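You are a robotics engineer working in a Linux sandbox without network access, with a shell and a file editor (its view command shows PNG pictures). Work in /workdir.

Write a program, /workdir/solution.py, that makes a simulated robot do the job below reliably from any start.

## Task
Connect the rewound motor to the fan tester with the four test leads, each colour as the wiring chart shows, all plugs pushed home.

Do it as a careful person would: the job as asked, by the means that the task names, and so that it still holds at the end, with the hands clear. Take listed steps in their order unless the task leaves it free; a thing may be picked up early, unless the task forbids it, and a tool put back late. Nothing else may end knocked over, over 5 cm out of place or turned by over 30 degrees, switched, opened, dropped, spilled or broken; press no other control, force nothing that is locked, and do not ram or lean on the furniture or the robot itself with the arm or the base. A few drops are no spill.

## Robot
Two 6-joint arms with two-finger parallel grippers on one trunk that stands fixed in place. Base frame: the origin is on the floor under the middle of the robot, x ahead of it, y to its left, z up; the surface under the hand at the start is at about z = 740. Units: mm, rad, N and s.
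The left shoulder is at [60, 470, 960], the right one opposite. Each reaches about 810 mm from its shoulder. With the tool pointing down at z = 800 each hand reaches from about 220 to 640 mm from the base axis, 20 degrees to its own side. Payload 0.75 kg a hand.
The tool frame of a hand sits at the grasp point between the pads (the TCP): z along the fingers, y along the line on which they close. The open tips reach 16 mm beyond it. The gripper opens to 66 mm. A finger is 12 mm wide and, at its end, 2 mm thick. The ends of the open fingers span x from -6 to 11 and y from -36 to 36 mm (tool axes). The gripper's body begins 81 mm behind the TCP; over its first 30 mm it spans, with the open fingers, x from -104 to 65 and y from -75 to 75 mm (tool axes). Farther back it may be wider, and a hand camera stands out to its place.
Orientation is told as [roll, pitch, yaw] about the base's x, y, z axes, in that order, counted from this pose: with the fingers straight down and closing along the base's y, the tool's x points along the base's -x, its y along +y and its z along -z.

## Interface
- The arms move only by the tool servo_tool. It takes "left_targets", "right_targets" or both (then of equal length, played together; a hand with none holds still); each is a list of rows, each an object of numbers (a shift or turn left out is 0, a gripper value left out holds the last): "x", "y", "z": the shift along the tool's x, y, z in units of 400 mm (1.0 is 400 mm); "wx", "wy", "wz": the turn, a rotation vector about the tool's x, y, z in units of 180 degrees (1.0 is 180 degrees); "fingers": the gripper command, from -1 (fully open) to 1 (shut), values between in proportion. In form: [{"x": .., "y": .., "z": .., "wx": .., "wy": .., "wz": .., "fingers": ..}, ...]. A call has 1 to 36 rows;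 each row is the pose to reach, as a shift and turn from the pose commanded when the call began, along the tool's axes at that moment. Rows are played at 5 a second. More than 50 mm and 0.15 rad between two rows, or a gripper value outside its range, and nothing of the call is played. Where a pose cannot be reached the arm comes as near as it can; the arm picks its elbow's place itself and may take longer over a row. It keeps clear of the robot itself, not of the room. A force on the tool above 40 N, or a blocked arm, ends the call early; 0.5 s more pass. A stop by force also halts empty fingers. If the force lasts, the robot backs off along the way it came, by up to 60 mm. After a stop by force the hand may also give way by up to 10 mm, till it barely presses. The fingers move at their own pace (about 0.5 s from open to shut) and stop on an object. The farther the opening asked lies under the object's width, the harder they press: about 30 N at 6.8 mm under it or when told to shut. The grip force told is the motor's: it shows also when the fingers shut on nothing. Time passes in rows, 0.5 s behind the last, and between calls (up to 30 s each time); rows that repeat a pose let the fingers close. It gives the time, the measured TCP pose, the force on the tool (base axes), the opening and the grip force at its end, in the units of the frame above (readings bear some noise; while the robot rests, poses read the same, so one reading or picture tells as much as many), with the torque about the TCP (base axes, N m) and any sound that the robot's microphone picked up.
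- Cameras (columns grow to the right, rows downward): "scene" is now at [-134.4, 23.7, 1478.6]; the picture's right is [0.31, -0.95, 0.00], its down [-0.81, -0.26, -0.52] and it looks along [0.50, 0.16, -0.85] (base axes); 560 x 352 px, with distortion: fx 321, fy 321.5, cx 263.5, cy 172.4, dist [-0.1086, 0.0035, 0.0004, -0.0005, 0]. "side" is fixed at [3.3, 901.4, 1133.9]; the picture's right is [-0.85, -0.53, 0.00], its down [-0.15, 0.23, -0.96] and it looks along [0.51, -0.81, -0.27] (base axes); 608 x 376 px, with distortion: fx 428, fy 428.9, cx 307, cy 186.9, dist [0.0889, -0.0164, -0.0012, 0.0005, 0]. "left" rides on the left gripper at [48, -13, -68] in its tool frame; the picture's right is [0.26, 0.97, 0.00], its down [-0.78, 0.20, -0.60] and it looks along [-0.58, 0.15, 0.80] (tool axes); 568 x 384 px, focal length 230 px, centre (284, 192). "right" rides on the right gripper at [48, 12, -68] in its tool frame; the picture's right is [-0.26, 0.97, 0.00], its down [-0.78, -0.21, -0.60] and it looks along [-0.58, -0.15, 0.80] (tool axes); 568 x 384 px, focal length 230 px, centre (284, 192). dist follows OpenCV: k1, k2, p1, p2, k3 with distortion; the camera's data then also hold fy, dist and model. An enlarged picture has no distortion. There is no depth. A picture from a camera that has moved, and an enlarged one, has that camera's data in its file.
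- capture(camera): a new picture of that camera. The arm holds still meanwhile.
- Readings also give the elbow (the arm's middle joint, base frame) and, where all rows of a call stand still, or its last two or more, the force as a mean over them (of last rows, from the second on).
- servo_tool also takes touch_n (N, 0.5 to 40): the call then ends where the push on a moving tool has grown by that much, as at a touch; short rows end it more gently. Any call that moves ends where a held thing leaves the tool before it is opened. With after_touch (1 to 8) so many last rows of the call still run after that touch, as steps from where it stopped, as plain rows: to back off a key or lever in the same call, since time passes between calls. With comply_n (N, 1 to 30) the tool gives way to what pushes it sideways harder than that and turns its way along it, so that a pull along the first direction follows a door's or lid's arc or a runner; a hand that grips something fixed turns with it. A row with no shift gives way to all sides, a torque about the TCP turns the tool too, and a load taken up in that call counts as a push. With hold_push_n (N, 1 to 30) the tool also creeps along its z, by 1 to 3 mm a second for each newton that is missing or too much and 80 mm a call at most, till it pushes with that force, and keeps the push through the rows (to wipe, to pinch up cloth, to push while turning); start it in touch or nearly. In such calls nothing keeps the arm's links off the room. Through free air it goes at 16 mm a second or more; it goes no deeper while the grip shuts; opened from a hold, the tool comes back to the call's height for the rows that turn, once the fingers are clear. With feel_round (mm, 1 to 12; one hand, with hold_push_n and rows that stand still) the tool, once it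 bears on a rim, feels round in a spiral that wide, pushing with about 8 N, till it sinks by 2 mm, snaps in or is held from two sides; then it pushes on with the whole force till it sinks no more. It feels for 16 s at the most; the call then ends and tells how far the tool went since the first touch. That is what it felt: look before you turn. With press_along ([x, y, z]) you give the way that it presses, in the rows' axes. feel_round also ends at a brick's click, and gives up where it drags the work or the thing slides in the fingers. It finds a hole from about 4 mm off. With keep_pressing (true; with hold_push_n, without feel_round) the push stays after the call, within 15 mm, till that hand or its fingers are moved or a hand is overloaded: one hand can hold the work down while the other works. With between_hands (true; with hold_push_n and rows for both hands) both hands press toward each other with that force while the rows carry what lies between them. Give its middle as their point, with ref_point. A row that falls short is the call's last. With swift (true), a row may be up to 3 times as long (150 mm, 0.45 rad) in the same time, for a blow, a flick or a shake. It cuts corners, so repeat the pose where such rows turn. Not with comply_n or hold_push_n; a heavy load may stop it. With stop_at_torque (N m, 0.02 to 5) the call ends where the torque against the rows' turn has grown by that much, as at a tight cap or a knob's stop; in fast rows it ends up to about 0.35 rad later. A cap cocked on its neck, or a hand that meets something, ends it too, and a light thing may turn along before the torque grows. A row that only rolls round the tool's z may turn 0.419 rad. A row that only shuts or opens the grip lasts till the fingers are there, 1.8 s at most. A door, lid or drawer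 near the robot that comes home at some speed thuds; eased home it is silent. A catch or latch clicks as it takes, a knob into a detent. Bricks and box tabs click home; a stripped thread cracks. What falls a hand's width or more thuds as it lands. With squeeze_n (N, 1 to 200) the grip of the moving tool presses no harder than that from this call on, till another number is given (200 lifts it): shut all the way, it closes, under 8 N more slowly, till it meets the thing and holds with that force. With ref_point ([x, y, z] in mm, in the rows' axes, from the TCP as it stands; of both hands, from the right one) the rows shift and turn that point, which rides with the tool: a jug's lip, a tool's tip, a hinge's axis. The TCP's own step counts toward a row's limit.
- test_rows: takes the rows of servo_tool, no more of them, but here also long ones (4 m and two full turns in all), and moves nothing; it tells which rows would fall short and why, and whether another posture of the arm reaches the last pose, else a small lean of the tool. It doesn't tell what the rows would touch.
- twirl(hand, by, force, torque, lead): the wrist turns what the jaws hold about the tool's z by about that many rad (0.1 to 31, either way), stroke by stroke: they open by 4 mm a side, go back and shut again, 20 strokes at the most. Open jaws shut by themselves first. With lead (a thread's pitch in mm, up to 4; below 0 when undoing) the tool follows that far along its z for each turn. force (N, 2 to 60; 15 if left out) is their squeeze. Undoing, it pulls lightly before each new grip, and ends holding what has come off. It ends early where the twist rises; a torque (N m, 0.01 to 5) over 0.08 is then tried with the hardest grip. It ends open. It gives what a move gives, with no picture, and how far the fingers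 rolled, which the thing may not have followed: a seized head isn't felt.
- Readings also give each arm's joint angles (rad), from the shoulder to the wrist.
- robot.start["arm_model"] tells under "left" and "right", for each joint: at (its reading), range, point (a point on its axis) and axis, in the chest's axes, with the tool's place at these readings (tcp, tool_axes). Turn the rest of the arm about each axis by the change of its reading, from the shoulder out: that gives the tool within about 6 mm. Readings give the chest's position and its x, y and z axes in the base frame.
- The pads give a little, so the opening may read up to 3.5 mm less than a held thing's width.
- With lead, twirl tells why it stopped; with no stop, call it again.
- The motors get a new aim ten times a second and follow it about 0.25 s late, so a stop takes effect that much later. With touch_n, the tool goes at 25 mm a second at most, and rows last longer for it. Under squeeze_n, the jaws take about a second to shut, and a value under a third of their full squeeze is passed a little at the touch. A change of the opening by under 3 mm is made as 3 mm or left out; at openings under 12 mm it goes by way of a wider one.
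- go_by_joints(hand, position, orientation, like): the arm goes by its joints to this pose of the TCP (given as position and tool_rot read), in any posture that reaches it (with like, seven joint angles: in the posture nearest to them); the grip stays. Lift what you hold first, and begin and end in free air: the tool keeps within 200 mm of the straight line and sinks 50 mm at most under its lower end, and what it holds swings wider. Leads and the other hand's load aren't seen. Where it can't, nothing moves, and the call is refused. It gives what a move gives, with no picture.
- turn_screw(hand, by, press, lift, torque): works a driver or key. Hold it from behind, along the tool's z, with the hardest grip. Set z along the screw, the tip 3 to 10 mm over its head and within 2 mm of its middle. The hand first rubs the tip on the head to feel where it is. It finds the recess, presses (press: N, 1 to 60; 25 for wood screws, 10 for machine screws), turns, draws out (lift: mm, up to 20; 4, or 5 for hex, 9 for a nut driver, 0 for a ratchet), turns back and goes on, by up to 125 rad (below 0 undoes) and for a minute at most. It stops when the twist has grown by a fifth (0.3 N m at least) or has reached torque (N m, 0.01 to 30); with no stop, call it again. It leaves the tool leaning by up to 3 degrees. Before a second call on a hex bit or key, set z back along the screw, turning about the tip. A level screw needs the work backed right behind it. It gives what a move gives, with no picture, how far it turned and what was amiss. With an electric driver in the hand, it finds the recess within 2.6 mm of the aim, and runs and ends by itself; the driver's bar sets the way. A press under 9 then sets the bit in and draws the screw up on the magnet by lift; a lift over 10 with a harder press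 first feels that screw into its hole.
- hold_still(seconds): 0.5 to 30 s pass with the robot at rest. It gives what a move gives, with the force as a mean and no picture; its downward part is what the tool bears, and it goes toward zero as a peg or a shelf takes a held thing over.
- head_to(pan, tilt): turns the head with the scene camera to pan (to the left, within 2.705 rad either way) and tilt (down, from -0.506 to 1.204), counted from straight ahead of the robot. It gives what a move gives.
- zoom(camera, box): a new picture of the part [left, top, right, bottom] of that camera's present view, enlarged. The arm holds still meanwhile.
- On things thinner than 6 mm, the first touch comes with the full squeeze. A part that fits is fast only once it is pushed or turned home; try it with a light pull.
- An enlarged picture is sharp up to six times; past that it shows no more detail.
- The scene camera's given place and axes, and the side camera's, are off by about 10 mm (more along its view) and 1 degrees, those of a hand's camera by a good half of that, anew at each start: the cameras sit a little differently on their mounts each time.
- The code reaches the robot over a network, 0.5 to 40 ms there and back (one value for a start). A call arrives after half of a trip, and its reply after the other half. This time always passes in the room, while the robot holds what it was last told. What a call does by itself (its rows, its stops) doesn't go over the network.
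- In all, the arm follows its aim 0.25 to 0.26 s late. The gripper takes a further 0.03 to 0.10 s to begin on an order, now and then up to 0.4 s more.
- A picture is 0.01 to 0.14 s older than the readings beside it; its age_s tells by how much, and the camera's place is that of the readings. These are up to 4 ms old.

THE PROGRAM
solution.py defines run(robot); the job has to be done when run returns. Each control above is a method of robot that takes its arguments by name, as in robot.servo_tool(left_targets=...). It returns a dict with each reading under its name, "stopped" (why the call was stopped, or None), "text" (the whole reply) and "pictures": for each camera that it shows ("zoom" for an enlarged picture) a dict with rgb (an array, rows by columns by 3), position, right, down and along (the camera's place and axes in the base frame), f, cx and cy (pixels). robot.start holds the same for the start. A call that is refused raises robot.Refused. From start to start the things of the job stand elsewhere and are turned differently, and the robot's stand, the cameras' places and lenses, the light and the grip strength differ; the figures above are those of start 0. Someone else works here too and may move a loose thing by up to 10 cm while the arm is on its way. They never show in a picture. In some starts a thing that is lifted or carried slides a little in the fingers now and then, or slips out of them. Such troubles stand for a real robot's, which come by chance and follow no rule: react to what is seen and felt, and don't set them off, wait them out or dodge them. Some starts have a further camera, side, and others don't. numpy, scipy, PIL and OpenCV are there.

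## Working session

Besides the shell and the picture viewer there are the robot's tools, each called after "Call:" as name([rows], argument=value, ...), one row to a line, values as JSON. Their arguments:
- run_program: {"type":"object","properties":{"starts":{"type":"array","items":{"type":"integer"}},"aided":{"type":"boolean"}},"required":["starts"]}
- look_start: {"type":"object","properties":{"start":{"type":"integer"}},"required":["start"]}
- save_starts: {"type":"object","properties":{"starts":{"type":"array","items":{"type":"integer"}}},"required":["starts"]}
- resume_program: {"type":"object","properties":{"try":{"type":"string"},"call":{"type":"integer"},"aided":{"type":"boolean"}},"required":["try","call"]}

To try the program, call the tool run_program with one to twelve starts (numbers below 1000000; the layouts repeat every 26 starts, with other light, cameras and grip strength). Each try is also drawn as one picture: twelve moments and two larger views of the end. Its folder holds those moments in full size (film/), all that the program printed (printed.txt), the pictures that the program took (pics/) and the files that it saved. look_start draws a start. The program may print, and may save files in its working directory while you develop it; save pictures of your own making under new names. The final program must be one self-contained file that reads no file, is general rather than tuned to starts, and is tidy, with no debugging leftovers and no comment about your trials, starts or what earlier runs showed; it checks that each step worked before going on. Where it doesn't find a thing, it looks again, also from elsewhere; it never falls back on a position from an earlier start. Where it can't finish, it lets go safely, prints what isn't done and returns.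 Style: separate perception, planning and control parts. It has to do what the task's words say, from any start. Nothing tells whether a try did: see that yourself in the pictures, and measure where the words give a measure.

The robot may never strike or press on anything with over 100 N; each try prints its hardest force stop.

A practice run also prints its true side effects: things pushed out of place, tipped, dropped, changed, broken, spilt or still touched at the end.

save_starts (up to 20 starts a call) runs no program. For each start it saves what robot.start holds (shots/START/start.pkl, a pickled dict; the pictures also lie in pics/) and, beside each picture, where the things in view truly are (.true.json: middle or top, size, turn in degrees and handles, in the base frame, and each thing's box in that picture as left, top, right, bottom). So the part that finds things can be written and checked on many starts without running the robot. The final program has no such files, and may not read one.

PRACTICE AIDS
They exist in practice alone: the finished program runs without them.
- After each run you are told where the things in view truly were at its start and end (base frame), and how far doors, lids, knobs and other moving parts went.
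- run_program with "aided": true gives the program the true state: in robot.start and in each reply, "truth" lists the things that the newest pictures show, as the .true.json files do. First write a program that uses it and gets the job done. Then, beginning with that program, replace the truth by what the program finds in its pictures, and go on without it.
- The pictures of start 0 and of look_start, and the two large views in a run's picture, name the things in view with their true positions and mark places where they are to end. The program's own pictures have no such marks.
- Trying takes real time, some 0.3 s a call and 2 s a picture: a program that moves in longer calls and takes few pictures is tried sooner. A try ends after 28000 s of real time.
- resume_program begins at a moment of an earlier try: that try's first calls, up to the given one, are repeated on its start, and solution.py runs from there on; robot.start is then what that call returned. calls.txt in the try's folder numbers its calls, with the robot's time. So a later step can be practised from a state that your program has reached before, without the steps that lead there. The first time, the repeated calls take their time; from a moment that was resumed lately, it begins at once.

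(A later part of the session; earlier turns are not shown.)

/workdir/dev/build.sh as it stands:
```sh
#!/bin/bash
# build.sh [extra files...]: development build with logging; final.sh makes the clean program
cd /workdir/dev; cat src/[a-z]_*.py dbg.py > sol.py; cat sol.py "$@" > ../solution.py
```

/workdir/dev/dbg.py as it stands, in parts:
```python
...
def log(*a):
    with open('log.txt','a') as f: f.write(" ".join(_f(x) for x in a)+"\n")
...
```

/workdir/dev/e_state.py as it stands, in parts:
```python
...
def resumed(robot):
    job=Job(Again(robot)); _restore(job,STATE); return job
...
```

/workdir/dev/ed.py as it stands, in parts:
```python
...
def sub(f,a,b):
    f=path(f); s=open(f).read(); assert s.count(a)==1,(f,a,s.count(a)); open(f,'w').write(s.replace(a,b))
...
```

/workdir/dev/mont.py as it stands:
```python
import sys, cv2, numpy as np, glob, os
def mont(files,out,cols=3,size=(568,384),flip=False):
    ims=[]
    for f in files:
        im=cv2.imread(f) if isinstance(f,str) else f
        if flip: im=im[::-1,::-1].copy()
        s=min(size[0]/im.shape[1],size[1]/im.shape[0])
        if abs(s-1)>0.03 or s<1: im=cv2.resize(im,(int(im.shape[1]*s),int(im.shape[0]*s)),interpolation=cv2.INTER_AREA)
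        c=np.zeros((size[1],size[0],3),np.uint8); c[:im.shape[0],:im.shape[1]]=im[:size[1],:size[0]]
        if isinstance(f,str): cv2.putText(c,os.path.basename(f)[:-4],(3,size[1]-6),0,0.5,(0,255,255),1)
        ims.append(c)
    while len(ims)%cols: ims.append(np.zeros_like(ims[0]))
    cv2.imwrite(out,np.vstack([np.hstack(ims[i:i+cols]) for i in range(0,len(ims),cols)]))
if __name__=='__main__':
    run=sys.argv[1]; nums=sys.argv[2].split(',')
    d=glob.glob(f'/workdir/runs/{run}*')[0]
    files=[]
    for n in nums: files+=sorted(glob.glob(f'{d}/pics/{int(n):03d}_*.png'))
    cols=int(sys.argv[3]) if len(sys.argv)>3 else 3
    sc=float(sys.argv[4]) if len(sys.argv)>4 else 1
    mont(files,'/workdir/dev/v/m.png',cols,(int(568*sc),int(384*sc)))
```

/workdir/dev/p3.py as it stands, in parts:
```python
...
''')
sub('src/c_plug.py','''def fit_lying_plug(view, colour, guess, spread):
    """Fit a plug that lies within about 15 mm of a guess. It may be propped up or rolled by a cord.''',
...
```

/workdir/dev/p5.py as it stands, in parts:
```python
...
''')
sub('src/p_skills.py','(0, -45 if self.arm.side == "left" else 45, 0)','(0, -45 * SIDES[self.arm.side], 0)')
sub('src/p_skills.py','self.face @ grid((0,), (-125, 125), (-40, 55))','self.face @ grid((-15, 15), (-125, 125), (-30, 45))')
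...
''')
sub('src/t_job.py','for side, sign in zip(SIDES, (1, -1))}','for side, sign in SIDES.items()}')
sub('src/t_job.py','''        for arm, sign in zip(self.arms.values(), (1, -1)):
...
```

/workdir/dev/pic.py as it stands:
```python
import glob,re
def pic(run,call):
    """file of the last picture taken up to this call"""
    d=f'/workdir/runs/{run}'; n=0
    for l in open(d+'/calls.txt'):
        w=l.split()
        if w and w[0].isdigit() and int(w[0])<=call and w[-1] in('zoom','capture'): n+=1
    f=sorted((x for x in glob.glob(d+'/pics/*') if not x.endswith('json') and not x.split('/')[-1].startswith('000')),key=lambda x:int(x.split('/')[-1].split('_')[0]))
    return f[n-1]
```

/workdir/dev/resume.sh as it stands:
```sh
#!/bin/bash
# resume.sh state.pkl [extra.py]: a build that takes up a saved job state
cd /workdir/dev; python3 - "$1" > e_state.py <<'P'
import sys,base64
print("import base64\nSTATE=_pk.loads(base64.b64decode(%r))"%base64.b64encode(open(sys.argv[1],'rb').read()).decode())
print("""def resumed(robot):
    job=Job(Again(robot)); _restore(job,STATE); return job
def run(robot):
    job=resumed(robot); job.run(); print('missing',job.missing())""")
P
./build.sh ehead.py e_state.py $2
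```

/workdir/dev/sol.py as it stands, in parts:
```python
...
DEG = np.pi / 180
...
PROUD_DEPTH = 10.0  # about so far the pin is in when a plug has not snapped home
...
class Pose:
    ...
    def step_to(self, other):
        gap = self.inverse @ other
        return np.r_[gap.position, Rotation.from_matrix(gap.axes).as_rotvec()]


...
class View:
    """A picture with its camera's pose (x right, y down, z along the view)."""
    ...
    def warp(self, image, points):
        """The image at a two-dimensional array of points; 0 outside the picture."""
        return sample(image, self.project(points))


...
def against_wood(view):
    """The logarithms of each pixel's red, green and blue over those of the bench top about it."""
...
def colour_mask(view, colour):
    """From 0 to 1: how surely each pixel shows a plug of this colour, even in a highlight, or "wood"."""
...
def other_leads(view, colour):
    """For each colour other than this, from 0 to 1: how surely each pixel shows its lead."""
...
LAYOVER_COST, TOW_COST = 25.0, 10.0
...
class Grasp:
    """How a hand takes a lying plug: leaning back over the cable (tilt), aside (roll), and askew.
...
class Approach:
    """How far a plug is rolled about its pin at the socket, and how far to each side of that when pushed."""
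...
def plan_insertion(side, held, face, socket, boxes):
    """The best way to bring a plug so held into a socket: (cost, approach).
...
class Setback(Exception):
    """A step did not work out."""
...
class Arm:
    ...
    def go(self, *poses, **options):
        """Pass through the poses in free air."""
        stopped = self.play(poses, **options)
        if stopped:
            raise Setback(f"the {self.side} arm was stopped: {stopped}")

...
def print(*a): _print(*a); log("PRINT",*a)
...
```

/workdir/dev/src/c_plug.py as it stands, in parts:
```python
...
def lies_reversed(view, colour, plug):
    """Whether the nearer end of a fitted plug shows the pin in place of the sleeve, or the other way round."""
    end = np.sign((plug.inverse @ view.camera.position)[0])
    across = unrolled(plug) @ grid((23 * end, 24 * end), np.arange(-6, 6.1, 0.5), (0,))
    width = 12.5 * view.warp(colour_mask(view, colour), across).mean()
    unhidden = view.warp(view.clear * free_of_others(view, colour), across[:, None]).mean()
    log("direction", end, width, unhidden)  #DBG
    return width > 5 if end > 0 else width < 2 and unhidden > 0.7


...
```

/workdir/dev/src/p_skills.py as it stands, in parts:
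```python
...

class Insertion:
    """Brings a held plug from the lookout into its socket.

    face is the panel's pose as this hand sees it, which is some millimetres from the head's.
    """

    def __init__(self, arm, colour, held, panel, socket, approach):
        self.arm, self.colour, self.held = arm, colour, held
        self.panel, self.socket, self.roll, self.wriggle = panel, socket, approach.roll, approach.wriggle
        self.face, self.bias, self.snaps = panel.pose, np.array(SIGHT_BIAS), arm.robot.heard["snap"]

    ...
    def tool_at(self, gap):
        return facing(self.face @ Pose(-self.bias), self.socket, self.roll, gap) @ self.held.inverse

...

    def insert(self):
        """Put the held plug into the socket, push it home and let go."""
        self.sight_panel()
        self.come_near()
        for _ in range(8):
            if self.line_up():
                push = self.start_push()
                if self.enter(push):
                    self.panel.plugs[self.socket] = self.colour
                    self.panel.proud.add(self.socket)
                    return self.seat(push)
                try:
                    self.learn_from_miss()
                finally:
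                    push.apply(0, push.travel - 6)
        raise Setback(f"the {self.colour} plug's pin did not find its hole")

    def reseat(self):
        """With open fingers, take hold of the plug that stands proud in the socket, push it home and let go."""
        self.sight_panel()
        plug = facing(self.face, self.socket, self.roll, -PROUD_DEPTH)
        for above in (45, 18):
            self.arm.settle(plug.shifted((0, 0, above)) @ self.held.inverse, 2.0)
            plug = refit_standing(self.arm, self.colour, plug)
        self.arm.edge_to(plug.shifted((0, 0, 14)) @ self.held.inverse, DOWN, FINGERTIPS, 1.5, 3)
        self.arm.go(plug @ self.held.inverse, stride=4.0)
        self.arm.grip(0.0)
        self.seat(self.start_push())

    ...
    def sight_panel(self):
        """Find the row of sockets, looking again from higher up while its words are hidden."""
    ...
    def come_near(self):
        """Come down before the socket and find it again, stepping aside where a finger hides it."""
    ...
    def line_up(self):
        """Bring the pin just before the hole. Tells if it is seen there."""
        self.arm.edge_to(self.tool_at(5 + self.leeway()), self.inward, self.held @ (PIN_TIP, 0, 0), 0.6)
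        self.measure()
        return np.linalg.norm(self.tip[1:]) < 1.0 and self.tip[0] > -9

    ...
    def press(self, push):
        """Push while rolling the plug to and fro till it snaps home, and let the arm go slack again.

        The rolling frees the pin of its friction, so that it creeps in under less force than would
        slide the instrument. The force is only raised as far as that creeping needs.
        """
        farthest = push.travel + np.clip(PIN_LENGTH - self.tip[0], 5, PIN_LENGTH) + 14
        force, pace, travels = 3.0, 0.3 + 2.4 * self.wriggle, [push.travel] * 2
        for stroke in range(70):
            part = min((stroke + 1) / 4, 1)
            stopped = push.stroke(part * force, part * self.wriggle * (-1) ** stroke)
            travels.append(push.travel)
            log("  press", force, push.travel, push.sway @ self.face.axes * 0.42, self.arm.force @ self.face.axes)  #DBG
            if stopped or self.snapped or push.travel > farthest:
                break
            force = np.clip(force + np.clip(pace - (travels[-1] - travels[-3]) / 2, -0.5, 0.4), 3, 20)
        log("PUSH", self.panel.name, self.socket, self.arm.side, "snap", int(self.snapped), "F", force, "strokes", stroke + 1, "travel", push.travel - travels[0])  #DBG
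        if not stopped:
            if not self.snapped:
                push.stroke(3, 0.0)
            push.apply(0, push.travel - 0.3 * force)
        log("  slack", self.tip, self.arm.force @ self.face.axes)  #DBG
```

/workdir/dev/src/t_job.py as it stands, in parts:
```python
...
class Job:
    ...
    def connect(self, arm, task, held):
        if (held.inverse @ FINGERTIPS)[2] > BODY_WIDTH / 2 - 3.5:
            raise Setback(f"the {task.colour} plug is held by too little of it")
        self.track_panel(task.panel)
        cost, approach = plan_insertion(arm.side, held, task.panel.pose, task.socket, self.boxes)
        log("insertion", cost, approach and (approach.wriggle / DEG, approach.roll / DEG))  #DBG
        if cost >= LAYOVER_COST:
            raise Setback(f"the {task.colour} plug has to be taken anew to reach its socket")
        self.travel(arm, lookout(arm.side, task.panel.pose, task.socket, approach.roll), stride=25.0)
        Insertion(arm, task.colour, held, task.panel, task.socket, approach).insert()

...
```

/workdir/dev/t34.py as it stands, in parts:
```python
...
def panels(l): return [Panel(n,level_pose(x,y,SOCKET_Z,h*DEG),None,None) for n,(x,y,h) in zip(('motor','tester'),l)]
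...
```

View /workdir/dev/v/a.jpg

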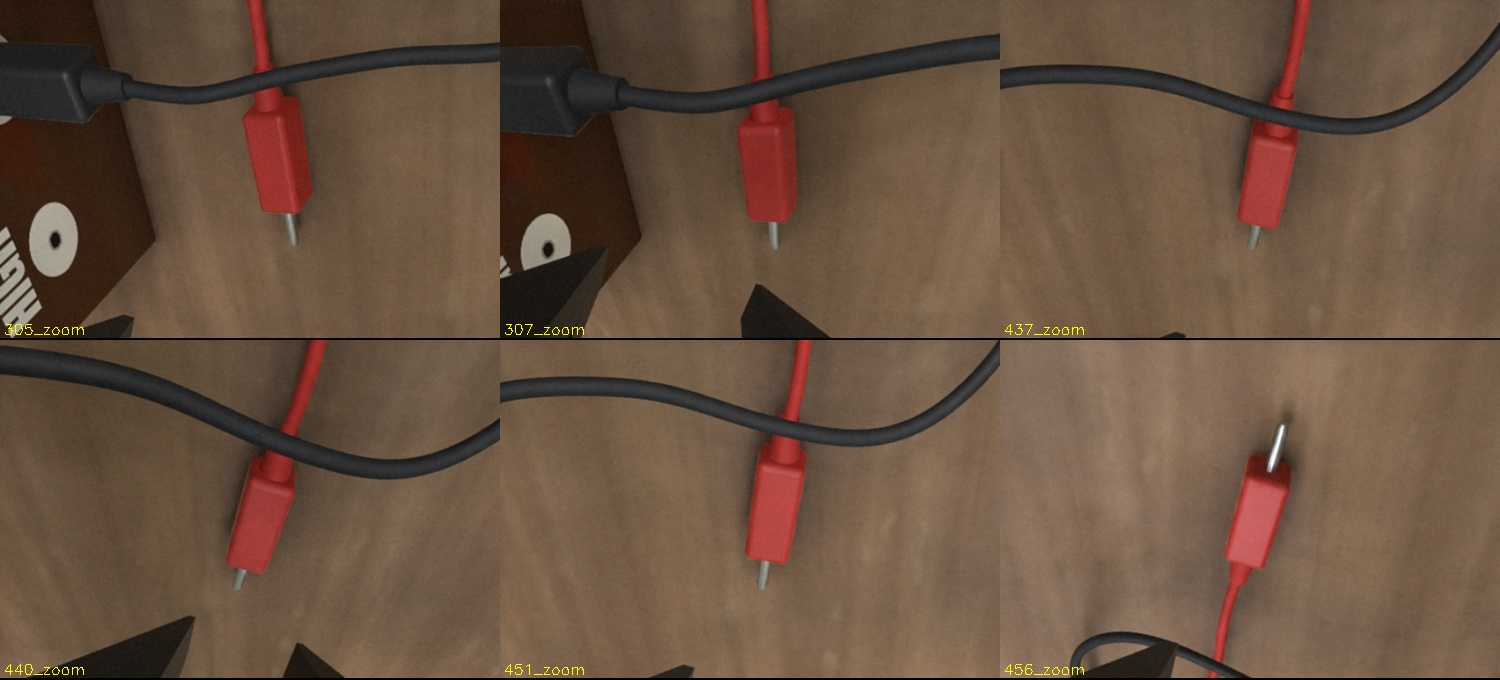

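```bash
cd /workdir/dev; cat > t50.py <<'P'
import cv2,numpy as np,json,glob
from sol import *
from mont import mont
def load(f):
    pic=json.load(open(f[:-4]+'.json')); pic['rgb']=cv2.imread(f)[...,::-1]; return View(pic)
ims=[]
for n in (305,440,451):
    v=load(f'/workdir/runs/071_start10416/pics/{n}_zoom.png'); L=against_wood(v)
    dark=(v.rgb[...,2]>v.rgb[...,0]*0.98)&(v.rgb.max(2)<100); dark=ndimage.binary_erosion(dark,iterations=2)
    print(n,dark.sum(),np.percentile((L[...,2]-L[...,0])[dark],[5,50,95]),np.percentile(L[...,1][dark],[5,50,95]),colour_mask(v,'black')[dark].mean(),other_leads(v,'red')['black'][dark].mean())
    ims+= [np.uint8(np.dstack([m]*3)*255) for m in (colour_mask(v,'black'),other_leads(v,'red')['black'],colour_mask(v,'wood'))]
mont(ims,'v/a.jpg',3,(400,270))
P
python3 t50.py
```

```text
305 7793 [0.5 0.5 0.5] [-0.7 -0.4 -0.2] 1.0 0.49284032
440 6051 [0.5 0.5 0.6] [-0.7 -0.5 -0.3] 1.0 0.51516485
451 6090 [0.4 0.5 0.5] [-0.6 -0.4 -0.3] 1.0 0.4840461
```

View /workdir/dev/v/a.jpg

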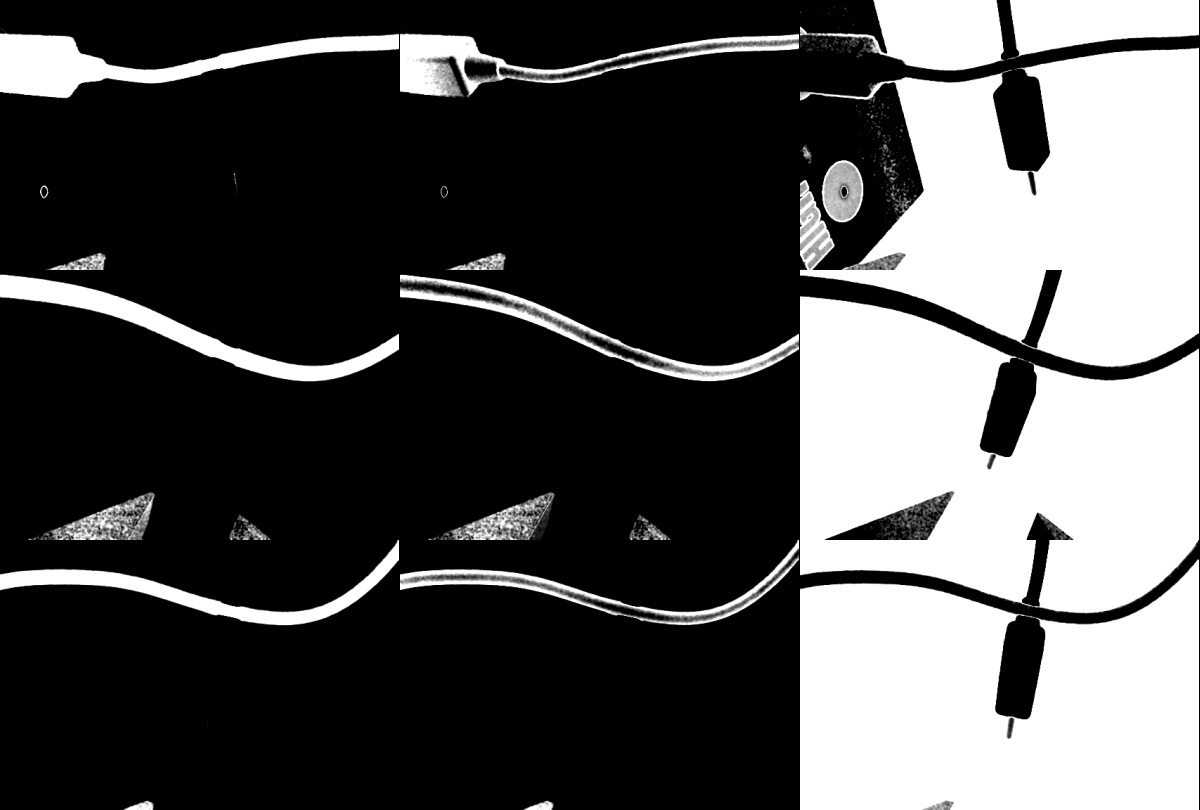

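```bash
cd /workdir/dev; python3 - <<'P'
from ed import sub
sub('src/c_plug.py','''    width = 12.5 * view.warp(colour_mask(view, colour), across).mean()
''','''    width, bare = (12.5 * view.warp(colour_mask(view, name), across).mean() for name in (colour, "wood"))
''')
sub('src/c_plug.py','log("direction", end, width, unhidden)','log("direction", end, width, bare, unhidden)')
sub('src/c_plug.py','width < 2 and unhidden > 0.7','width < 2 and bare > 4 and unhidden > 0.7')
P
sed -n 635,672p ../runs/071_start10416/log.txt | cut -c1-200; sed -n 552,565p ../runs/071_start10416/calls.txt; ls ../runs/071_start10416/*.pkl; cat dbg.py ehead.py
```

```text
  land -1.50 [0.5 0.1 1.6] 9.70 False
refit [ 315.3 -221.2  745.7] [-87.3   0.1  -0.9] 0.80 102
      d111_plug
astride 0.42 -0.00 0.61 [-2.1 -4.  13.7]
soft width 12.60 [-1.4 -1.3 15.6]
width 11.90 [-1.9 -1.1 14.8]
held [-0.8 -0.1  0.8][-0.  -0.1  0. ] abs [-0.7 -0.1  0.2][-0.   9.9  0. ] 0.98 54
cover 189 ()
cover 210 ((black 1.83))
track tester 0 0.94 [-0. -0.  0.][0. 0. 0.]
insertion 7.54 (12.00 10.00)
      d114_high
lookout 0.89 [ 1.4 -0.5  0.1][ 0.1 -0.1  0.1] 0.93 112
words 0.99 0.72 0.00
twist [ 1.4 -0.5  0.1][ 0.1 -0.1  0.1]
held [ 0.8 -0.1 -1.2][-0.  -9.   0.1] abs [-0.1 -0.2 -1.2][-0.   0.9  0.1] 0.90 62
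      d116_near
measure [-0.4  0.2 -0.8][-0.1  0.   0. ] 0.93 43
  tip [-13.5  -0.2   4.9]
  edge [ 1.3  0.4 -0.4] [-0.4 -0.6  0.6]
  edge [-0.1  0.   0.1] [-0.1  0.1 -0.4]
held [ 0.1 -0.   0. ][0.  1.2 0. ] abs [ 0.  -0.3 -1.2][0.  2.1 0.1] 0.99 66
      d119_near
measure [-0.3  0.3 -0.4][-0.   0.   0.1] 0.93 63
  tip [-7.5 -0.2 -0. ]
  enter -1.00 [-0.7 -0.4  0.2] [ -8.4 -11.7   1.7]
  enter 1.50 [2.3 0.1 0.1] [ -9.4 -11.4   1.1]
  enter 3.50 [ 3.5 -0.   0.1] [-6.1 -5.4  1.3]
  enter 5.50 [6.5 0.1 0.1] [-11.4 -11.6   0.6]
  enter 7.00 [7.6 0.  0.1] [-14.  -11.9   2.5]
entered? [7.6 0.  0.1] [-14.  -11.9   2.5]
  press 3.00 15.77 [0. 0. 0.] [6.4 9.7 0.5]
  press 3.40 16.34 [ 0.5  1.1 -2.3] [-11.8 -14.8   0.8]
  press 3.57 16.70 [ 0.  -0.5 -2.2] [0.9 7.6 0.6]
   stopped: stopped in row 16 (right hand): the force on the tool passed its limit at 40 N (the readings are from after th call 561
  press 3.91 19.30 [-2.1  1.4 -9.4] [-3.6 -4.8 -3.3]
PUSH tester 1 right snap 0 F 3.91 strokes 4 travel 4.22
  slack [12.9 -1.6 10.9] [-3.6 -4.8 -3.3]
552 865.4 s zoom
553 866.2 s servo_tool
554 867.0 s servo_tool
555 867.7 s servo_tool
556 868.4 s servo_tool
557 869.1 s servo_tool
558 869.9 s servo_tool
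559 871.2 s servo_tool
560 872.6 s servo_tool
561 876.5 s servo_tool
562 878.1 s servo_tool
563 879.8 s servo_tool
564 888.6 s servo_tool
565 896.1 s servo_tool
../runs/071_start10416/state_111.pkl
../runs/071_start10416/state_149.pkl
../runs/071_start10416/state_202.pkl
../runs/071_start10416/state_263.pkl
../runs/071_start10416/state_276.pkl
../runs/071_start10416/state_332.pkl
../runs/071_start10416/state_389.pkl
../runs/071_start10416/state_403.pkl
../runs/071_start10416/state_424.pkl
../runs/071_start10416/state_461.pkl
../runs/071_start10416/state_516.pkl
../runs/071_start10416/state_567.pkl
../runs/071_start10416/state_597.pkl
../runs/071_start10416/state_656.pkl

np.set_printoptions(precision=1,suppress=True,linewidth=250)
LOG=[]
def _f(x):
    if isinstance(x,(float,np.floating)): return f"{x:.2f}"
    if isinstance(x,(list,tuple)): return "("+" ".join(_f(y) for y in x)+")"
    return str(x)
def log(*a):
    with open('log.txt','a') as f: f.write(" ".join(_f(x) for x in a)+"\n")
def fmt(s): return f"{s[:3]}{s[3:]/DEG}"
N=[0]
def dbg(view,name,clouds):
    im=view.rgb.astype(np.uint8).copy()
    for pts in clouds:
        for p in np.clip(view.project(pts),-999,9999): cv2.circle(im,(int(round(p[0]*16)),int(round(p[1]*16))),8,(0,255,0),-1,shift=4)
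    N[0]+=1; cv2.imwrite(f"d{N[0]:03d}_{name}.jpg",im[:,:,::-1],[cv2.IMWRITE_JPEG_QUALITY,92]); log(f"      d{N[0]:03d}_{name}") if name in('plug','near','high') else None
def plugpts(view,pose): return [pose@convex_outline(view,pose,c,2.0)[0] for c in (PLUG_BODY,PLUG_PIN,PLUG_SLEEVE)]
def ringpts(pose): return [pose@(circle(r,n)+(0,y,0)) for y in SOCKET_Y for r,n in ((RING_RADIUS,24),(HOLE_RADIUS,8))]
_print=print
def print(*a): _print(*a); log("PRINT",*a)
CALLS=[0]
def trace(control,reply):
    CALLS[0]+=1
    for line in reply["text"].splitlines():
        if line.startswith("heard"): log("  ",line,"call",CALLS[0])
    if reply.get("stopped") and "as much as was asked" not in reply["stopped"]: log("   stopped:",reply["stopped"][:110],"call",CALLS[0])
    if control=="capture" or control=="zoom": TRUTH[0]=reply.get("truth")
TRUTH=[None]
def truth_of(*names):
    t=TRUTH[0]
    if not t: return ""
    t=t['things'] if isinstance(t,dict) else t
    return [(x['name'][:6],np.array(x['centre']),x.get('yaw')) for x in t if any(n in x['name'] for n in names)]
import pickle as _pk
def _state(job):
    P=lambda p:(p.position,p.axes)
    return dict(panels=[(p.name,P(p.pose),p.pattern,p.words,dict(p.plugs),set(p.proud)) for p in job.panels.values()],sockets=job.sockets,edge=job.edge,shift=job.head.shift,arms={s:(a.offsets,P(a.mount)) for s,a in job.arms.items()})
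def _restore(job,s):
    job.panels={n:Panel(n,Pose(*p),a,w,pl,pr) for n,p,a,w,pl,pr in s['panels']}; job.sockets=s['sockets']; job.edge=s['edge']; job.head.shift=s['shift']
    for k,(o,m) in s['arms'].items(): job.arms[k].offsets=o; job.arms[k].mount=Pose(*m)
_work=Job.work
def _saving(job):
    if job.sockets: _pk.dump(_state(job),open(f'state_{CALLS[0]}.pkl','wb'))
    return _work(job)
Job.work=_saving

def things(r):
    t=r['truth']; return t['things'] if isinstance(t,dict) else t
class Bare(Arm):
    def __init__(s,robot,side):
        s.robot,s.side,s.twist=Listener(robot),side,Pose(); s.read(robot.start)
    def read(s,r): Arm.read(s,r); s.reply=r
class Exp:
    def __init__(s,robot,side,col,head,inst,depth):
        s.robot,s.col,s.inst=robot,col,inst; s.a=a=Bare(robot,side); s.A=turn('z',head*DEG); s.n=s.A[:,0]; s.p0=a.pose; s.d0=depth
        s.pt=a.pose.inverse@(a.pose@(0,0,13)+29*s.n)
    def off(s): return (s.a.pose@s.pt-s.p0@s.pt)@s.A+(s.d0,0,0)
    def show(s,tag):
        a=s.a; _print(tag,s.off(),Rotation.from_matrix(a.pose.axes@s.p0.axes.T).as_rotvec()@s.A/DEG,'F',np.round(a.force@s.A),a.robot.heard["snap"],(a.reply['stopped'] or '')[30:60])
    def tr(s):
        T=things(s.robot.capture(camera='scene'))+things(s.robot.capture(camera=s.a.side))
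        _print({(*t['centre'],t['yaw'] if t['name']==s.inst else t['tilt']) for t in T if t['name']==s.inst or t['name']==s.col+' test plug' and t['centre'][2]>770})
def thrust(push,steps,**opt):
    arm=push.arm; pivot=Pose(push.start@push.point); poses=[]; here=joint_angles(arm.side,arm.reading); rows=[]
    for force,travel in steps:
        place=push.start.shifted(travel*push.direction)
        wrench=force*np.r_[push.direction,np.cross(arm.reading.axes@push.point,push.direction)]
        aim=joint_angles(arm.side,place)+jacobian(arm.side,arm.reading).T@wrench/JOINT_STIFFNESS
        st=arm.reading.step_to(arm_frames(arm.side,here+wrapped(aim-push.aim))[2]); _print('   row',st[:3],st[3:]/DEG)
        rows.append(dict(zip(("x","y","z","wx","wy","wz"),(st/np.repeat((400,np.pi),3)).tolist())))
    push.aim=aim; r=arm.robot.servo_tool(**{arm.side+'_targets':rows},**opt); arm.read(r); return r['stopped']
class Again:
    """A robot whose start holds fresh pictures, for resumed tries."""
    def __init__(s,robot):
        s.robot=robot; r=dict(robot.hold_still(seconds=0.5)); r['pictures']={c:robot.capture(camera=c)['pictures'][c] for c in ('left','right')}; s.start=r
    def __getattr__(s,n): return getattr(s.robot,n)
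def apply2(push,force,travel,swing=(0,0,0),hold=1):
    """force: vector in base axes"""
    arm,pivot=push.arm,Pose(push.start@push.point)
    place=(pivot.stepped(np.r_[travel*push.direction,swing])@pivot.inverse)@push.start
    wrench=np.r_[force,np.cross(arm.reading.axes@push.point,force)]
    aim=joint_angles(arm.side,place)+jacobian(arm.side,arm.reading).T@wrench/JOINT_STIFFNESS
    turns,push.aim=wrapped(aim-push.aim),aim
    return arm.play([arm_frames(arm.side,joint_angles(arm.side,arm.reading)+turns)[2]@arm.twist]*hold)
class Push2(Push):
    FR=np.zeros(6)
    def __init__(s,arm,direction,point):
        Push.__init__(s,arm,direction,point); s.aim=arm.reading; s.joints=joint_angles(arm.side,arm.reading)
        s.lead=s.ways=np.sign(joint_angles(arm.side,arm.reading.shifted(4*direction))-s.joints); s.twist=0
    def apply(s,force,travel,twist=0):
        arm,pivot=s.arm,Pose(s.start@s.point)
        place=(pivot.stepped(np.r_[travel*s.direction,twist*s.direction])@pivot.inverse)@s.start
        wrench=force*np.r_[s.direction,np.cross(place.axes@s.point,s.direction)]
        joints=joint_angles(arm.side,place)
        if twist!=s.twist: s.ways=np.sign(wrapped(joints-s.joints))
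        s.joints,s.twist=joints,twist
        aim=arm_frames(arm.side,joints+jacobian(arm.side,place).T@wrench/JOINT_STIFFNESS+s.FR*(s.ways-s.lead))[2]
        step,s.aim=s.aim.inverse@aim,aim
        return arm.play([arm.reading@step@arm.twist])
```

```bash
cd /workdir/dev; python3 - <<'P'
import re,glob
for d in sorted(glob.glob('/workdir/runs/0[67]*_start*')):
    if not re.search(r'/(062|063|067|070|071)_',d): continue
    first=True; ch=''; ins=''
    for l in open(d+'/log.txt'):
        if l.startswith('CHOICE') or l.startswith('RESEAT'): first=True; ch=l.strip()
        if l.startswith('insertion'): ins=l.strip()
        if l.startswith('held'):
            n=[float(x) for x in re.findall(r'-?\d+\.?\d*',l)]
            if not first and (abs(n[4])>3.5 or abs(n[0])>2.5 or abs(n[2])>2.5): print(d.split('/')[-1],ch[7:60],'|',ins,'|',l.strip())
            first=False
P
```

```text
062_start38 black tester 0.00 (right 30.00 0.00 0.00 0.00 False)  | insertion 2.48 (12.00 5.00) | held [ 1.9 -0.1 -1.8][ 0.  -9.1  0. ] abs [ 2.7 -0.2 -2.3][0. 1. 0.] 0.95 58
063_start2605 blue motor 0.00 (left 20.00 0.00 0.00 0.00 False) cal | insertion 4.27 (12.00 -5.00) | held [ 0.5  0.1 -1.5][ 0.  -8.7 -0.1] abs [-4.   0.3 -0.5][ 0.  -8.2 -0.1] 1.00 76
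067_start5218 black tester 0.00 (right 30.00 0.00 0.00 0.00 False)  | insertion 5.07 (12.00 10.00) | held [ 1.2 -0.1 -1.3][  0. -10.  -0.] abs [ 0.6 -0.2 -1.6][ 0.  -0.2 -0. ] 0.77 50
071_start10416 blue tester 0.00 (right 30.00 0.00 0.00 0.00 False) c | insertion 7.54 (12.00 10.00) | held [ 0.8 -0.1 -1.2][-0.  -9.   0.1] abs [-0.1 -0.2 -1.2][-0.   0.9  0.1] 0.90 62
```

```bash
cd /workdir/dev; python3 - <<'P'
from ed import sub
sub('src/p_skills.py','''    def insert(self):
        """Put the held plug into the socket, push it home and let go."""
        self.sight_panel()
        self.come_near()
        for _ in range(8):
            if self.line_up():
''','''    def insert(self, boxes):
        """Put the held plug into the socket, push it home and let go. If it turns in the fingers, plan anew."""
        planned_for = self.held
        self.sight_panel()
        self.come_near()
        for _ in range(8):
            if np.linalg.norm(planned_for.step_to(self.held)[3:]) > 4 * DEG:
                planned_for = self.held
                self.approach = choose_approach(self.arm, self.colour, self.held, self.face, self.socket, boxes)
            if self.line_up():
''')
sub('src/p_skills.py','''        self.panel, self.socket, self.roll, self.wriggle = panel, socket, approach.roll, approach.wriggle
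''','''        self.panel, self.socket, self.approach = panel, socket, approach
''')
sub('src/p_skills.py','self.socket, self.roll, gap)','self.socket, self.approach.roll, gap)')
sub('src/p_skills.py','self.socket, self.roll, -PROUD_DEPTH)','self.socket, self.approach.roll, -PROUD_DEPTH)')
sub('src/p_skills.py','0.3 + 2.4 * self.wriggle,','0.3 + 2.4 * self.approach.wriggle,')
sub('src/p_skills.py','part * self.wriggle *','part * self.approach.wriggle *')
sub('src/p_skills.py','''class Insertion:
''','''def choose_approach(arm, colour, held, face, socket, boxes):
    """The approach for a plug as it sits in the fingers, unless it had better be taken anew."""
    cost, approach = plan_insertion(arm.side, held, face, socket, boxes)
    log("insertion", cost, approach and (approach.wriggle / DEG, approach.roll / DEG))  #DBG
    if cost >= LAYOVER_COST:
        raise Setback(f"the {colour} plug has to be taken anew to reach its socket")
    return approach


class Insertion:
''')
sub('src/t_job.py','''        cost, approach = plan_insertion(arm.side, held, task.panel.pose, task.socket, self.boxes)
        log("insertion", cost, approach and (approach.wriggle / DEG, approach.roll / DEG))  #DBG
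        if cost >= LAYOVER_COST:
            raise Setback(f"the {task.colour} plug has to be taken anew to reach its socket")
''','''        approach = choose_approach(arm, task.colour, held, task.panel.pose, task.socket, self.boxes)
''')
sub('src/t_job.py','task.socket, approach).insert()','task.socket, approach).insert(self.boxes)')
P
grep -n 'self.roll\|self.wriggle' src/p_skills.py; grep -n -E '^(CHOICE|held|track|lookout)' ../runs/071_start10416/log.txt | sed -n '/call 520/,+8p' | cut -c1-150; sed -n 536,548p ../runs/071_start10416/calls.txt
cat > e23.py <<'P'
def run(robot):
    job=resumed(robot); arm=job.arms['right']; panel=job.panels['tester']
    held=Grasp('right',30*DEG).held
    ins=Insertion(arm,'blue',held,panel,1,Approach(10*DEG,12*DEG))
    try: ins.insert(job.boxes)
    except Setback as s: print(s)
    print(panel.plugs,panel.proud)
P
./resume.sh ../runs/071_start10416/state_516.pkl e23.py
```

```text
618:CHOICE blue tester 0.00 (right 30.00 0.00 0.00 0.00 False) call 520
641:held [-0.8 -0.1  0.8][-0.  -0.1  0. ] abs [-0.7 -0.1  0.2][-0.   9.9  0. ] 0.98 54
644:track tester 0 0.94 [-0. -0.  0.][0. 0. 0.]
647:lookout 0.89 [ 1.4 -0.5  0.1][ 0.1 -0.1  0.1] 0.93 112
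650:held [ 0.8 -0.1 -1.2][-0.  -9.   0.1] abs [-0.1 -0.2 -1.2][-0.   0.9  0.1] 0.90 62
656:held [ 0.1 -0.   0. ][0.  1.2 0. ] abs [ 0.  -0.3 -1.2][0.  2.1 0.1] 0.99 66
673:track tester 0 0.96 [-0.8 -4.2  0. ][0.  0.  1.4]
676:track motor 0 0.96 [-0. -0.  0.][0. 0. 0.]
677:track tester 0 0.96 [-0.  1.  0.][0. 0. 0.]
536 842.5 s servo_tool
537 842.5 s zoom
538 849.1 s servo_tool
539 850.5 s servo_tool
540 853.0 s servo_tool
541 853.0 s zoom
542 853.1 s zoom
543 853.2 s zoom
544 858.5 s servo_tool
545 858.5 s zoom
546 861.4 s servo_tool
547 861.4 s zoom
548 861.4 s zoom
```

Call:
resume_program(try="071_start10416", call=544)

```text
start 10416: the program ran to its end; ended at 889 s after 33 calls; force stops 0; side effects: none; picture: runs/072_start10416/film.png
truly, at the start (base frame, mm): yellow test lead middle [248.0, 92.0, 743.0]; yellow test plug middle [252.0, 364.0, 746.0], turned -26.0 degrees; yellow test plug middle [245.0, -180.0, 746.0], turned -33.0 degrees; black test lead middle [407.0, 56.0, 743.0]; black test plug middle [342.0, 308.0, 746.0], turned 0.0 degrees; black test plug middle [479.0, -192.0, 747.0], turned -72.0 degrees; red test lead middle [462.0, 4.0, 743.0]; red test plug middle [452.0, 277.0, 746.0], turned -122.0 degrees; red test plug middle [474.0, -267.0, 746.0], turned 27.0 degrees; blue test lead middle [357.0, 50.0, 743.0]; blue test plug middle [419.0, 303.0, 746.0], turned 174.0 degrees; blue test plug middle [322.0, -206.0, 746.0], turned -13.0 degrees; fan tester middle [590.0, -26.0, 815.0], turned -94.0 degrees; rewound motor middle [578.0, 211.0, 805.0], turned -92.0 degrees; cabin fan rotor middle [337.0, -374.0, 754.0], turned -50.0 degrees
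truly, at the end (base frame, mm): yellow test lead middle [248.0, 92.0, 743.0]; yellow test plug middle [252.0, 364.0, 746.0], turned -26.0 degrees; yellow test plug middle [245.0, -180.0, 746.0], turned -33.0 degrees; black test lead middle [401.0, 147.0, 763.0]; black test plug middle [493.0, 237.0, 788.0], turned -90.0 degrees; black test plug middle [516.0, 48.0, 788.0], turned 87.0 degrees; red test lead middle [402.0, 103.0, 757.0]; red test plug middle [494.0, 283.0, 788.0], turned -91.0 degrees; red test plug middle [508.0, -90.0, 788.0], turned -95.0 degrees; blue test lead middle [374.0, 95.0, 760.0]; blue test plug middle [492.0, 191.0, 788.0], turned -90.0 degrees; blue test plug middle [513.0, 2.0, 788.0], turned -94.0 degrees; fan tester middle [590.0, -26.0, 815.0], turned -94.0 degrees; rewound motor middle [578.0, 211.0, 805.0], turned -92.0 degrees; wiring chart middle [779.0, 100.0, 928.0], turned -90.0 degrees; cabin fan rotor middle [337.0, -374.0, 754.0], turned -50.0 degrees
{0: 'black', 3: 'red', 1: 'blue'} set()
```

```bash
cd /workdir/dev; cut -c1-150 ../runs/072_start10416/log.txt; grep -n -E '^(CHOICE|direction|TROUBLE)' ../runs/071_start10417/log.txt | head -8;  grep -n -B8 'TROUBLE' ../runs/071_start10417/log.txt | cut -c1-160; grep -n -B8 'TROUBLE' ../runs/070_start7803/log.txt | cut -c1-160; ./resume.sh ../runs/071_start10416/state_389.pkl
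```

```text
      d001_high
lookout 0.83 [ 1.3 -0.4 -0.1][0.1 0.  0. ] 0.87 124
words 0.99 0.72 0.00
twist [ 1.3 -0.4 -0.1][0.1 0.  0. ]
held [-0.6 -0.2 -0.9][-0.  -9.   0.1] abs [-0.2 -0.2 -1.1][-0.   1.   0.1] 0.91 64
      d003_near
measure [-0.3  0.1 -0.6][-0.1  0.   0. ] 0.98 46
  tip [-15.3  -1.    4.6]
insertion 15.50 (4.00 10.00)
  edge [1.7 1.5 0.5] [-0.4 -0.6  0.3]
  edge [-0.5 -0.7  0.1] [ 0.1 -0.   0.1]
  edge [-0.3  0.  -0.8] [-0.2  0.1 -0.1]
  edge [0.1 0.8 0.6] [-0.3 -0.  -0.2]
  edge [0.2 0.1 0.1] [ 0.3 -0.1  0.1]
held [ 0.1 -0.   0. ][0.  1.3 0. ] abs [-0.1 -0.2 -1. ][0.  2.3 0.1] 1.00 65
      d006_near
measure [-0.2  0.4 -0.2][-0.   0.   0.1] 0.98 65
  tip [-7.2 -0.2 -0.3]
  enter -1.00 [-1.7 -0.4 -0.8] [ -7.8 -12.2   1.3]
  enter 1.50 [ 2.3  0.2 -0. ] [ -8.5 -11.3   2.4]
  enter 3.50 [ 3.8 -0.  -0.3] [-10.5 -13.    1.7]
  enter 5.50 [ 6.3 -0.1  0.1] [-8.3 -6.9  0.9]
  enter 7.00 [ 7.4 -0.1 -0.1] [-8.3 -5.2  2.6]
entered? [ 7.4 -0.1 -0.1] [-8.3 -5.2  2.6]
  press 3.00 14.99 [0. 0. 0.] [ 6.1 11.8  0.1]
  press 3.28 15.30 [ 0.8  6.4 -0.6] [ -9.6 -12.8  -0.1]
  press 3.41 15.99 [ 2.5  3.5 -3. ] [3.7 8.7 0.6]
  press 3.38 16.72 [ 1.9  1.7 -2.7] [-11.3 -11.6  -1.6]
  press 3.13 16.83 [ 0.7  0.6 -2.1] [2.6 9.2 0.4]
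  press 3.18 17.05 [ 0.9  0.3 -1.9] [-13.2 -13.   -0.4]
  press 3.48 17.22 [ 0.7  0.6 -2. ] [ 1.4  8.3 -0.5]
  press 3.76 17.82 [-0.1  1.1 -2.5] [-14.4 -14.    0.9]
  press 3.84 18.48 [ 0.3  0.7 -2.1] [1.7 9.8 1. ]
  press 3.68 18.94 [ 0.5  0.1 -1.5] [-14.8 -13.9   1.3]
  press 3.58 19.73 [ 1.1 -0.1 -1.4] [2.6 9.5 0. ]
   heard: snap call 28
  press 3.42 20.43 [ 1.1 -0.2 -1.7] [-14.2 -13.5   0.7]
PUSH tester 1 right snap 1 F 3.42 strokes 12 travel 5.81
  slack [13.   1.1 -0.7] [4.6 7.3 3.9]
PRINT {0: 'black', 3: 'red', 1: 'blue'} set()
74:CHOICE blue tester 0.00 (right 30.00 -10.00 180.00 28.00 True) call 52
76:TROUBLE the blue plug is not where it was seen call 55
84:CHOICE blue tester 0.00 (right 35.00 -10.00 165.00 0 True) call 62
88:direction 1.00 0.00 1.00
93:direction 1.00 0.00 0.00
122:CHOICE blue tester 0.00 (left 35.00 0.00 0.00 0.00 False) call 100
126:direction -1.00 6.35 0.94
131:direction -1.00 0.00 0.00
68-track tester 0 0.99 [ 0. -0.  0.][ 0.  0. -0.]
69-track motor 0 0.99 [0. 0. 0.][ 0.  0. -0.]
70-lying black ((1.25 [ 369. -103.] -93.50) (1.23 [414. 415.] 79.00) (0.95 [ 531. -445.] -127.00) (0.91 [ 597.5 -444. ] 74.00) (0.82 [ 249.5 -183. ] -70.00))
71-lying blue ((1.28 [526.  404.5] 86.50) (1.24 [ 526.  -114.5] -86.00))
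72-lying yellow ((1.30 [343. 358.] 89.00) (1.30 [ 351.5 -181. ] -94.00))
73-lying red ((1.29 [448. 374.] 84.00) (1.29 [ 414. -167.] -93.50))
74-CHOICE blue tester 0.00 (right 30.00 -10.00 180.00 28.00 True) call 52
75-sight ()
76:TROUBLE the blue plug is not where it was seen call 55
82-sight ((1.30 [ -1.  -10.5   0. ] 2.50))
83-refit [ 508.7 -100.   740.7] [-92.2  -0.5   0.1] 0.98 80
84-      d017_plug
85-direction -1.00 7.42 1.00
86-cover 189 ()
87-SEEN [12.4  0.4 -5.8][ 0.   0.  -1.2] inf
88-CHOICE black tester 0.00 (right 15.00 -35.00 165.00 28.00 True) call 63
89-sight ()
90:TROUBLE the black plug is not where it was seen call 68
```

```bash
cd /workdir/dev; python3 - <<'P'
from pic import pic
from mont import mont
f=[pic('071_start10417',55),pic('070_start7803',68)]
print(f)
mont(f,'v/a.jpg',2,(568,384))
P
grep -c '^sight ()' ../runs/0{62,63,67,70,71}*/log.txt | grep -v ':0'; grep -h -B1 '^sight ()' ../runs/0{62,63,67,70,71}*/log.txt | grep CHOICE;  grep -h 'CHOICE.*28.00 True' -A1 ../runs/0{62,63,67,70,71}*/log.txt | cut -c1-100 | paste - - - 
```

```text
['/workdir/runs/071_start10417/pics/070_zoom.png', '/workdir/runs/070_start7803/pics/087_zoom.png']
../runs/062_start39/log.txt:1
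../runs/067_start5203/log.txt:1
../runs/070_start7803/log.txt:1
../runs/071_start10417/log.txt:1
CHOICE blue tester 0.00 (right 30.00 -10.00 180.00 28.00 True) call 58
CHOICE black tester 0.00 (right 15.00 -35.00 165.00 28.00 True) call 61
CHOICE black tester 0.00 (right 15.00 -35.00 165.00 28.00 True) call 63
CHOICE blue tester 0.00 (right 30.00 -10.00 180.00 28.00 True) call 52
CHOICE blue tester 0.00 (right -30.00 5.00 0.00 28.00 True) call 109	sight ((1.28 [-7.  -6.5  0. ] -2.50))	--
CHOICE black tester 0.00 (right 15.00 -35.00 165.00 28.00 True) call 59	sight ((1.21 [-5.  5.  0.] -12.50) (0.76 [ 48.5 -68.5   0. ] -99.00))	--
CHOICE blue tester 0.00 (right -30.00 10.00 0.00 28.00 True) call 117	sight ((1.27 [-5.  -8.5  0. ] -7.50))	--
CHOICE blue tester 0.00 (right 30.00 -10.00 180.00 28.00 True) call 58	sight ()	--
CHOICE blue tester 0.00 (right -30.00 0.00 0.00 28.00 True) call 171	sight ((1.28 [-5.5  3.   0. ] -10.00))	--
CHOICE black tester 0.00 (right -30.00 0.00 0.00 28.00 True) call 440	sight ((1.27 [-10.   -8.5   0. ] -2.50) (0.88 [-108.    94.5    0. ] -180.00))	--
CHOICE blue tester 0.00 (right 30.00 -10.00 180.00 28.00 True) call 50	sight ((1.27 [-2.5  6.   0. ] -5.00))	--
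CHOICE black tester 0.00 (right 15.00 -35.00 165.00 28.00 True) call 61	sight ()	--
CHOICE blue tester 0.00 (right -30.00 0.00 0.00 28.00 True) call 173	sight ((1.30 [-2.5  0.5  0. ] 2.50))	--
CHOICE blue tester 0.00 (right -30.00 5.00 0.00 28.00 True) call 115	sight ((1.28 [-1.5 -4.5  0. ] -7.50))	--
CHOICE blue tester 0.00 (right 30.00 -10.00 180.00 28.00 True) call 56	sight ((1.11 [ 2. 14.  0.] -177.50))	--
CHOICE blue tester 0.00 (right 15.00 -10.00 180.00 28.00 True) call 110	sight ((1.14 [-8.5  0.   0. ] -2.50))	--
CHOICE black tester 0.00 (right 15.00 -35.00 165.00 28.00 True) call 63	sight ()	--
CHOICE blue tester 0.00 (right -30.00 0.00 0.00 28.00 True) call 113	sight ((1.14 [-4.5 -2.   0. ] -7.50))	--
CHOICE black tester 0.00 (right -30.00 15.00 0.00 28.00 True) call 175	sight ((1.24 [-5.5  1.   0. ] -7.50))	--
CHOICE blue tester 0.00 (right -30.00 0.00 0.00 28.00 True) call 105	sight ((1.11 [-10.5  -7.    0. ] -2.50))	--
CHOICE blue tester 0.00 (right -30.00 0.00 0.00 28.00 True) call 113	sight ((1.08 [-11.   -8.5   0. ] -5.00))	--
CHOICE red tester 0.00 (right -30.00 20.00 0.00 28.00 True) call 411	sight ((1.30 [-5.5 -5.   0. ] -3.25))	--
CHOICE red motor 0.00 (left -15.00 0.00 0.00 28.00 True) call 428	sight ((1.17 [2.5 0.  0. ] 5.00))	--
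CHOICE blue tester 0.00 (right 30.00 -10.00 180.00 28.00 True) call 52	sight ()	
```

View /workdir/dev/v/a.jpg

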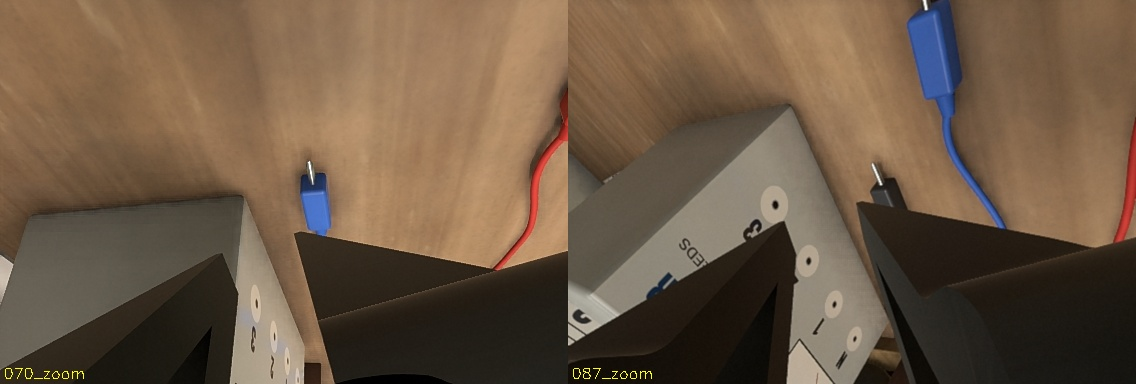

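Call:
resume_program(try="071_start10416", call=389)

```text
start 10416: the program ran to its end; ended at 1015 s after 302 calls; force stops 0; side effects: none; picture: runs/073_start10416/film.png
truly, at the start (base frame, mm): yellow test lead middle [248.0, 92.0, 743.0]; yellow test plug middle [252.0, 364.0, 746.0], turned -26.0 degrees; yellow test plug middle [245.0, -180.0, 746.0], turned -33.0 degrees; black test lead middle [407.0, 56.0, 743.0]; black test plug middle [342.0, 308.0, 746.0], turned 0.0 degrees; black test plug middle [479.0, -192.0, 747.0], turned -72.0 degrees; red test lead middle [462.0, 4.0, 743.0]; red test plug middle [452.0, 277.0, 746.0], turned -122.0 degrees; red test plug middle [474.0, -267.0, 746.0], turned 27.0 degrees; blue test lead middle [357.0, 50.0, 743.0]; blue test plug middle [419.0, 303.0, 746.0], turned 174.0 degrees; blue test plug middle [322.0, -206.0, 746.0], turned -13.0 degrees; fan tester middle [590.0, -26.0, 815.0], turned -94.0 degrees; rewound motor middle [578.0, 211.0, 805.0], turned -92.0 degrees; cabin fan rotor middle [337.0, -374.0, 754.0], turned -50.0 degrees
truly, at the end (base frame, mm): yellow test lead middle [363.0, 60.0, 761.0]; yellow test plug middle [489.0, 145.0, 788.0], turned -90.0 degrees; yellow test plug middle [510.0, -44.0, 788.0], turned -91.0 degrees; black test lead middle [400.0, 144.0, 763.0]; black test plug middle [493.0, 237.0, 788.0], turned -89.0 degrees; black test plug middle [516.0, 48.0, 788.0], turned 87.0 degrees; red test lead middle [405.0, 104.0, 757.0]; red test plug middle [495.0, 283.0, 788.0], turned -91.0 degrees; red test plug middle [508.0, -90.0, 788.0], turned -95.0 degrees; blue test lead middle [374.0, 98.0, 759.0]; blue test plug middle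 [492.0, 191.0, 788.0], turned -90.0 degrees; blue test plug middle [513.0, 2.0, 788.0], turned -95.0 degrees; knurled thumb screw middle [338.0, -522.0, 757.0], turned -90.0 degrees; knurled thumb screw middle [292.0, -522.0, 757.0], turned -90.0 degrees; cabin fan rotor middle [337.0, -374.0, 754.0], turned -50.0 degrees; cabin fan rear guard middle [520.0, -460.0, 762.0], turned -78.0 degrees
Setback: the black lead came along with the yellow plug.
missing []
```

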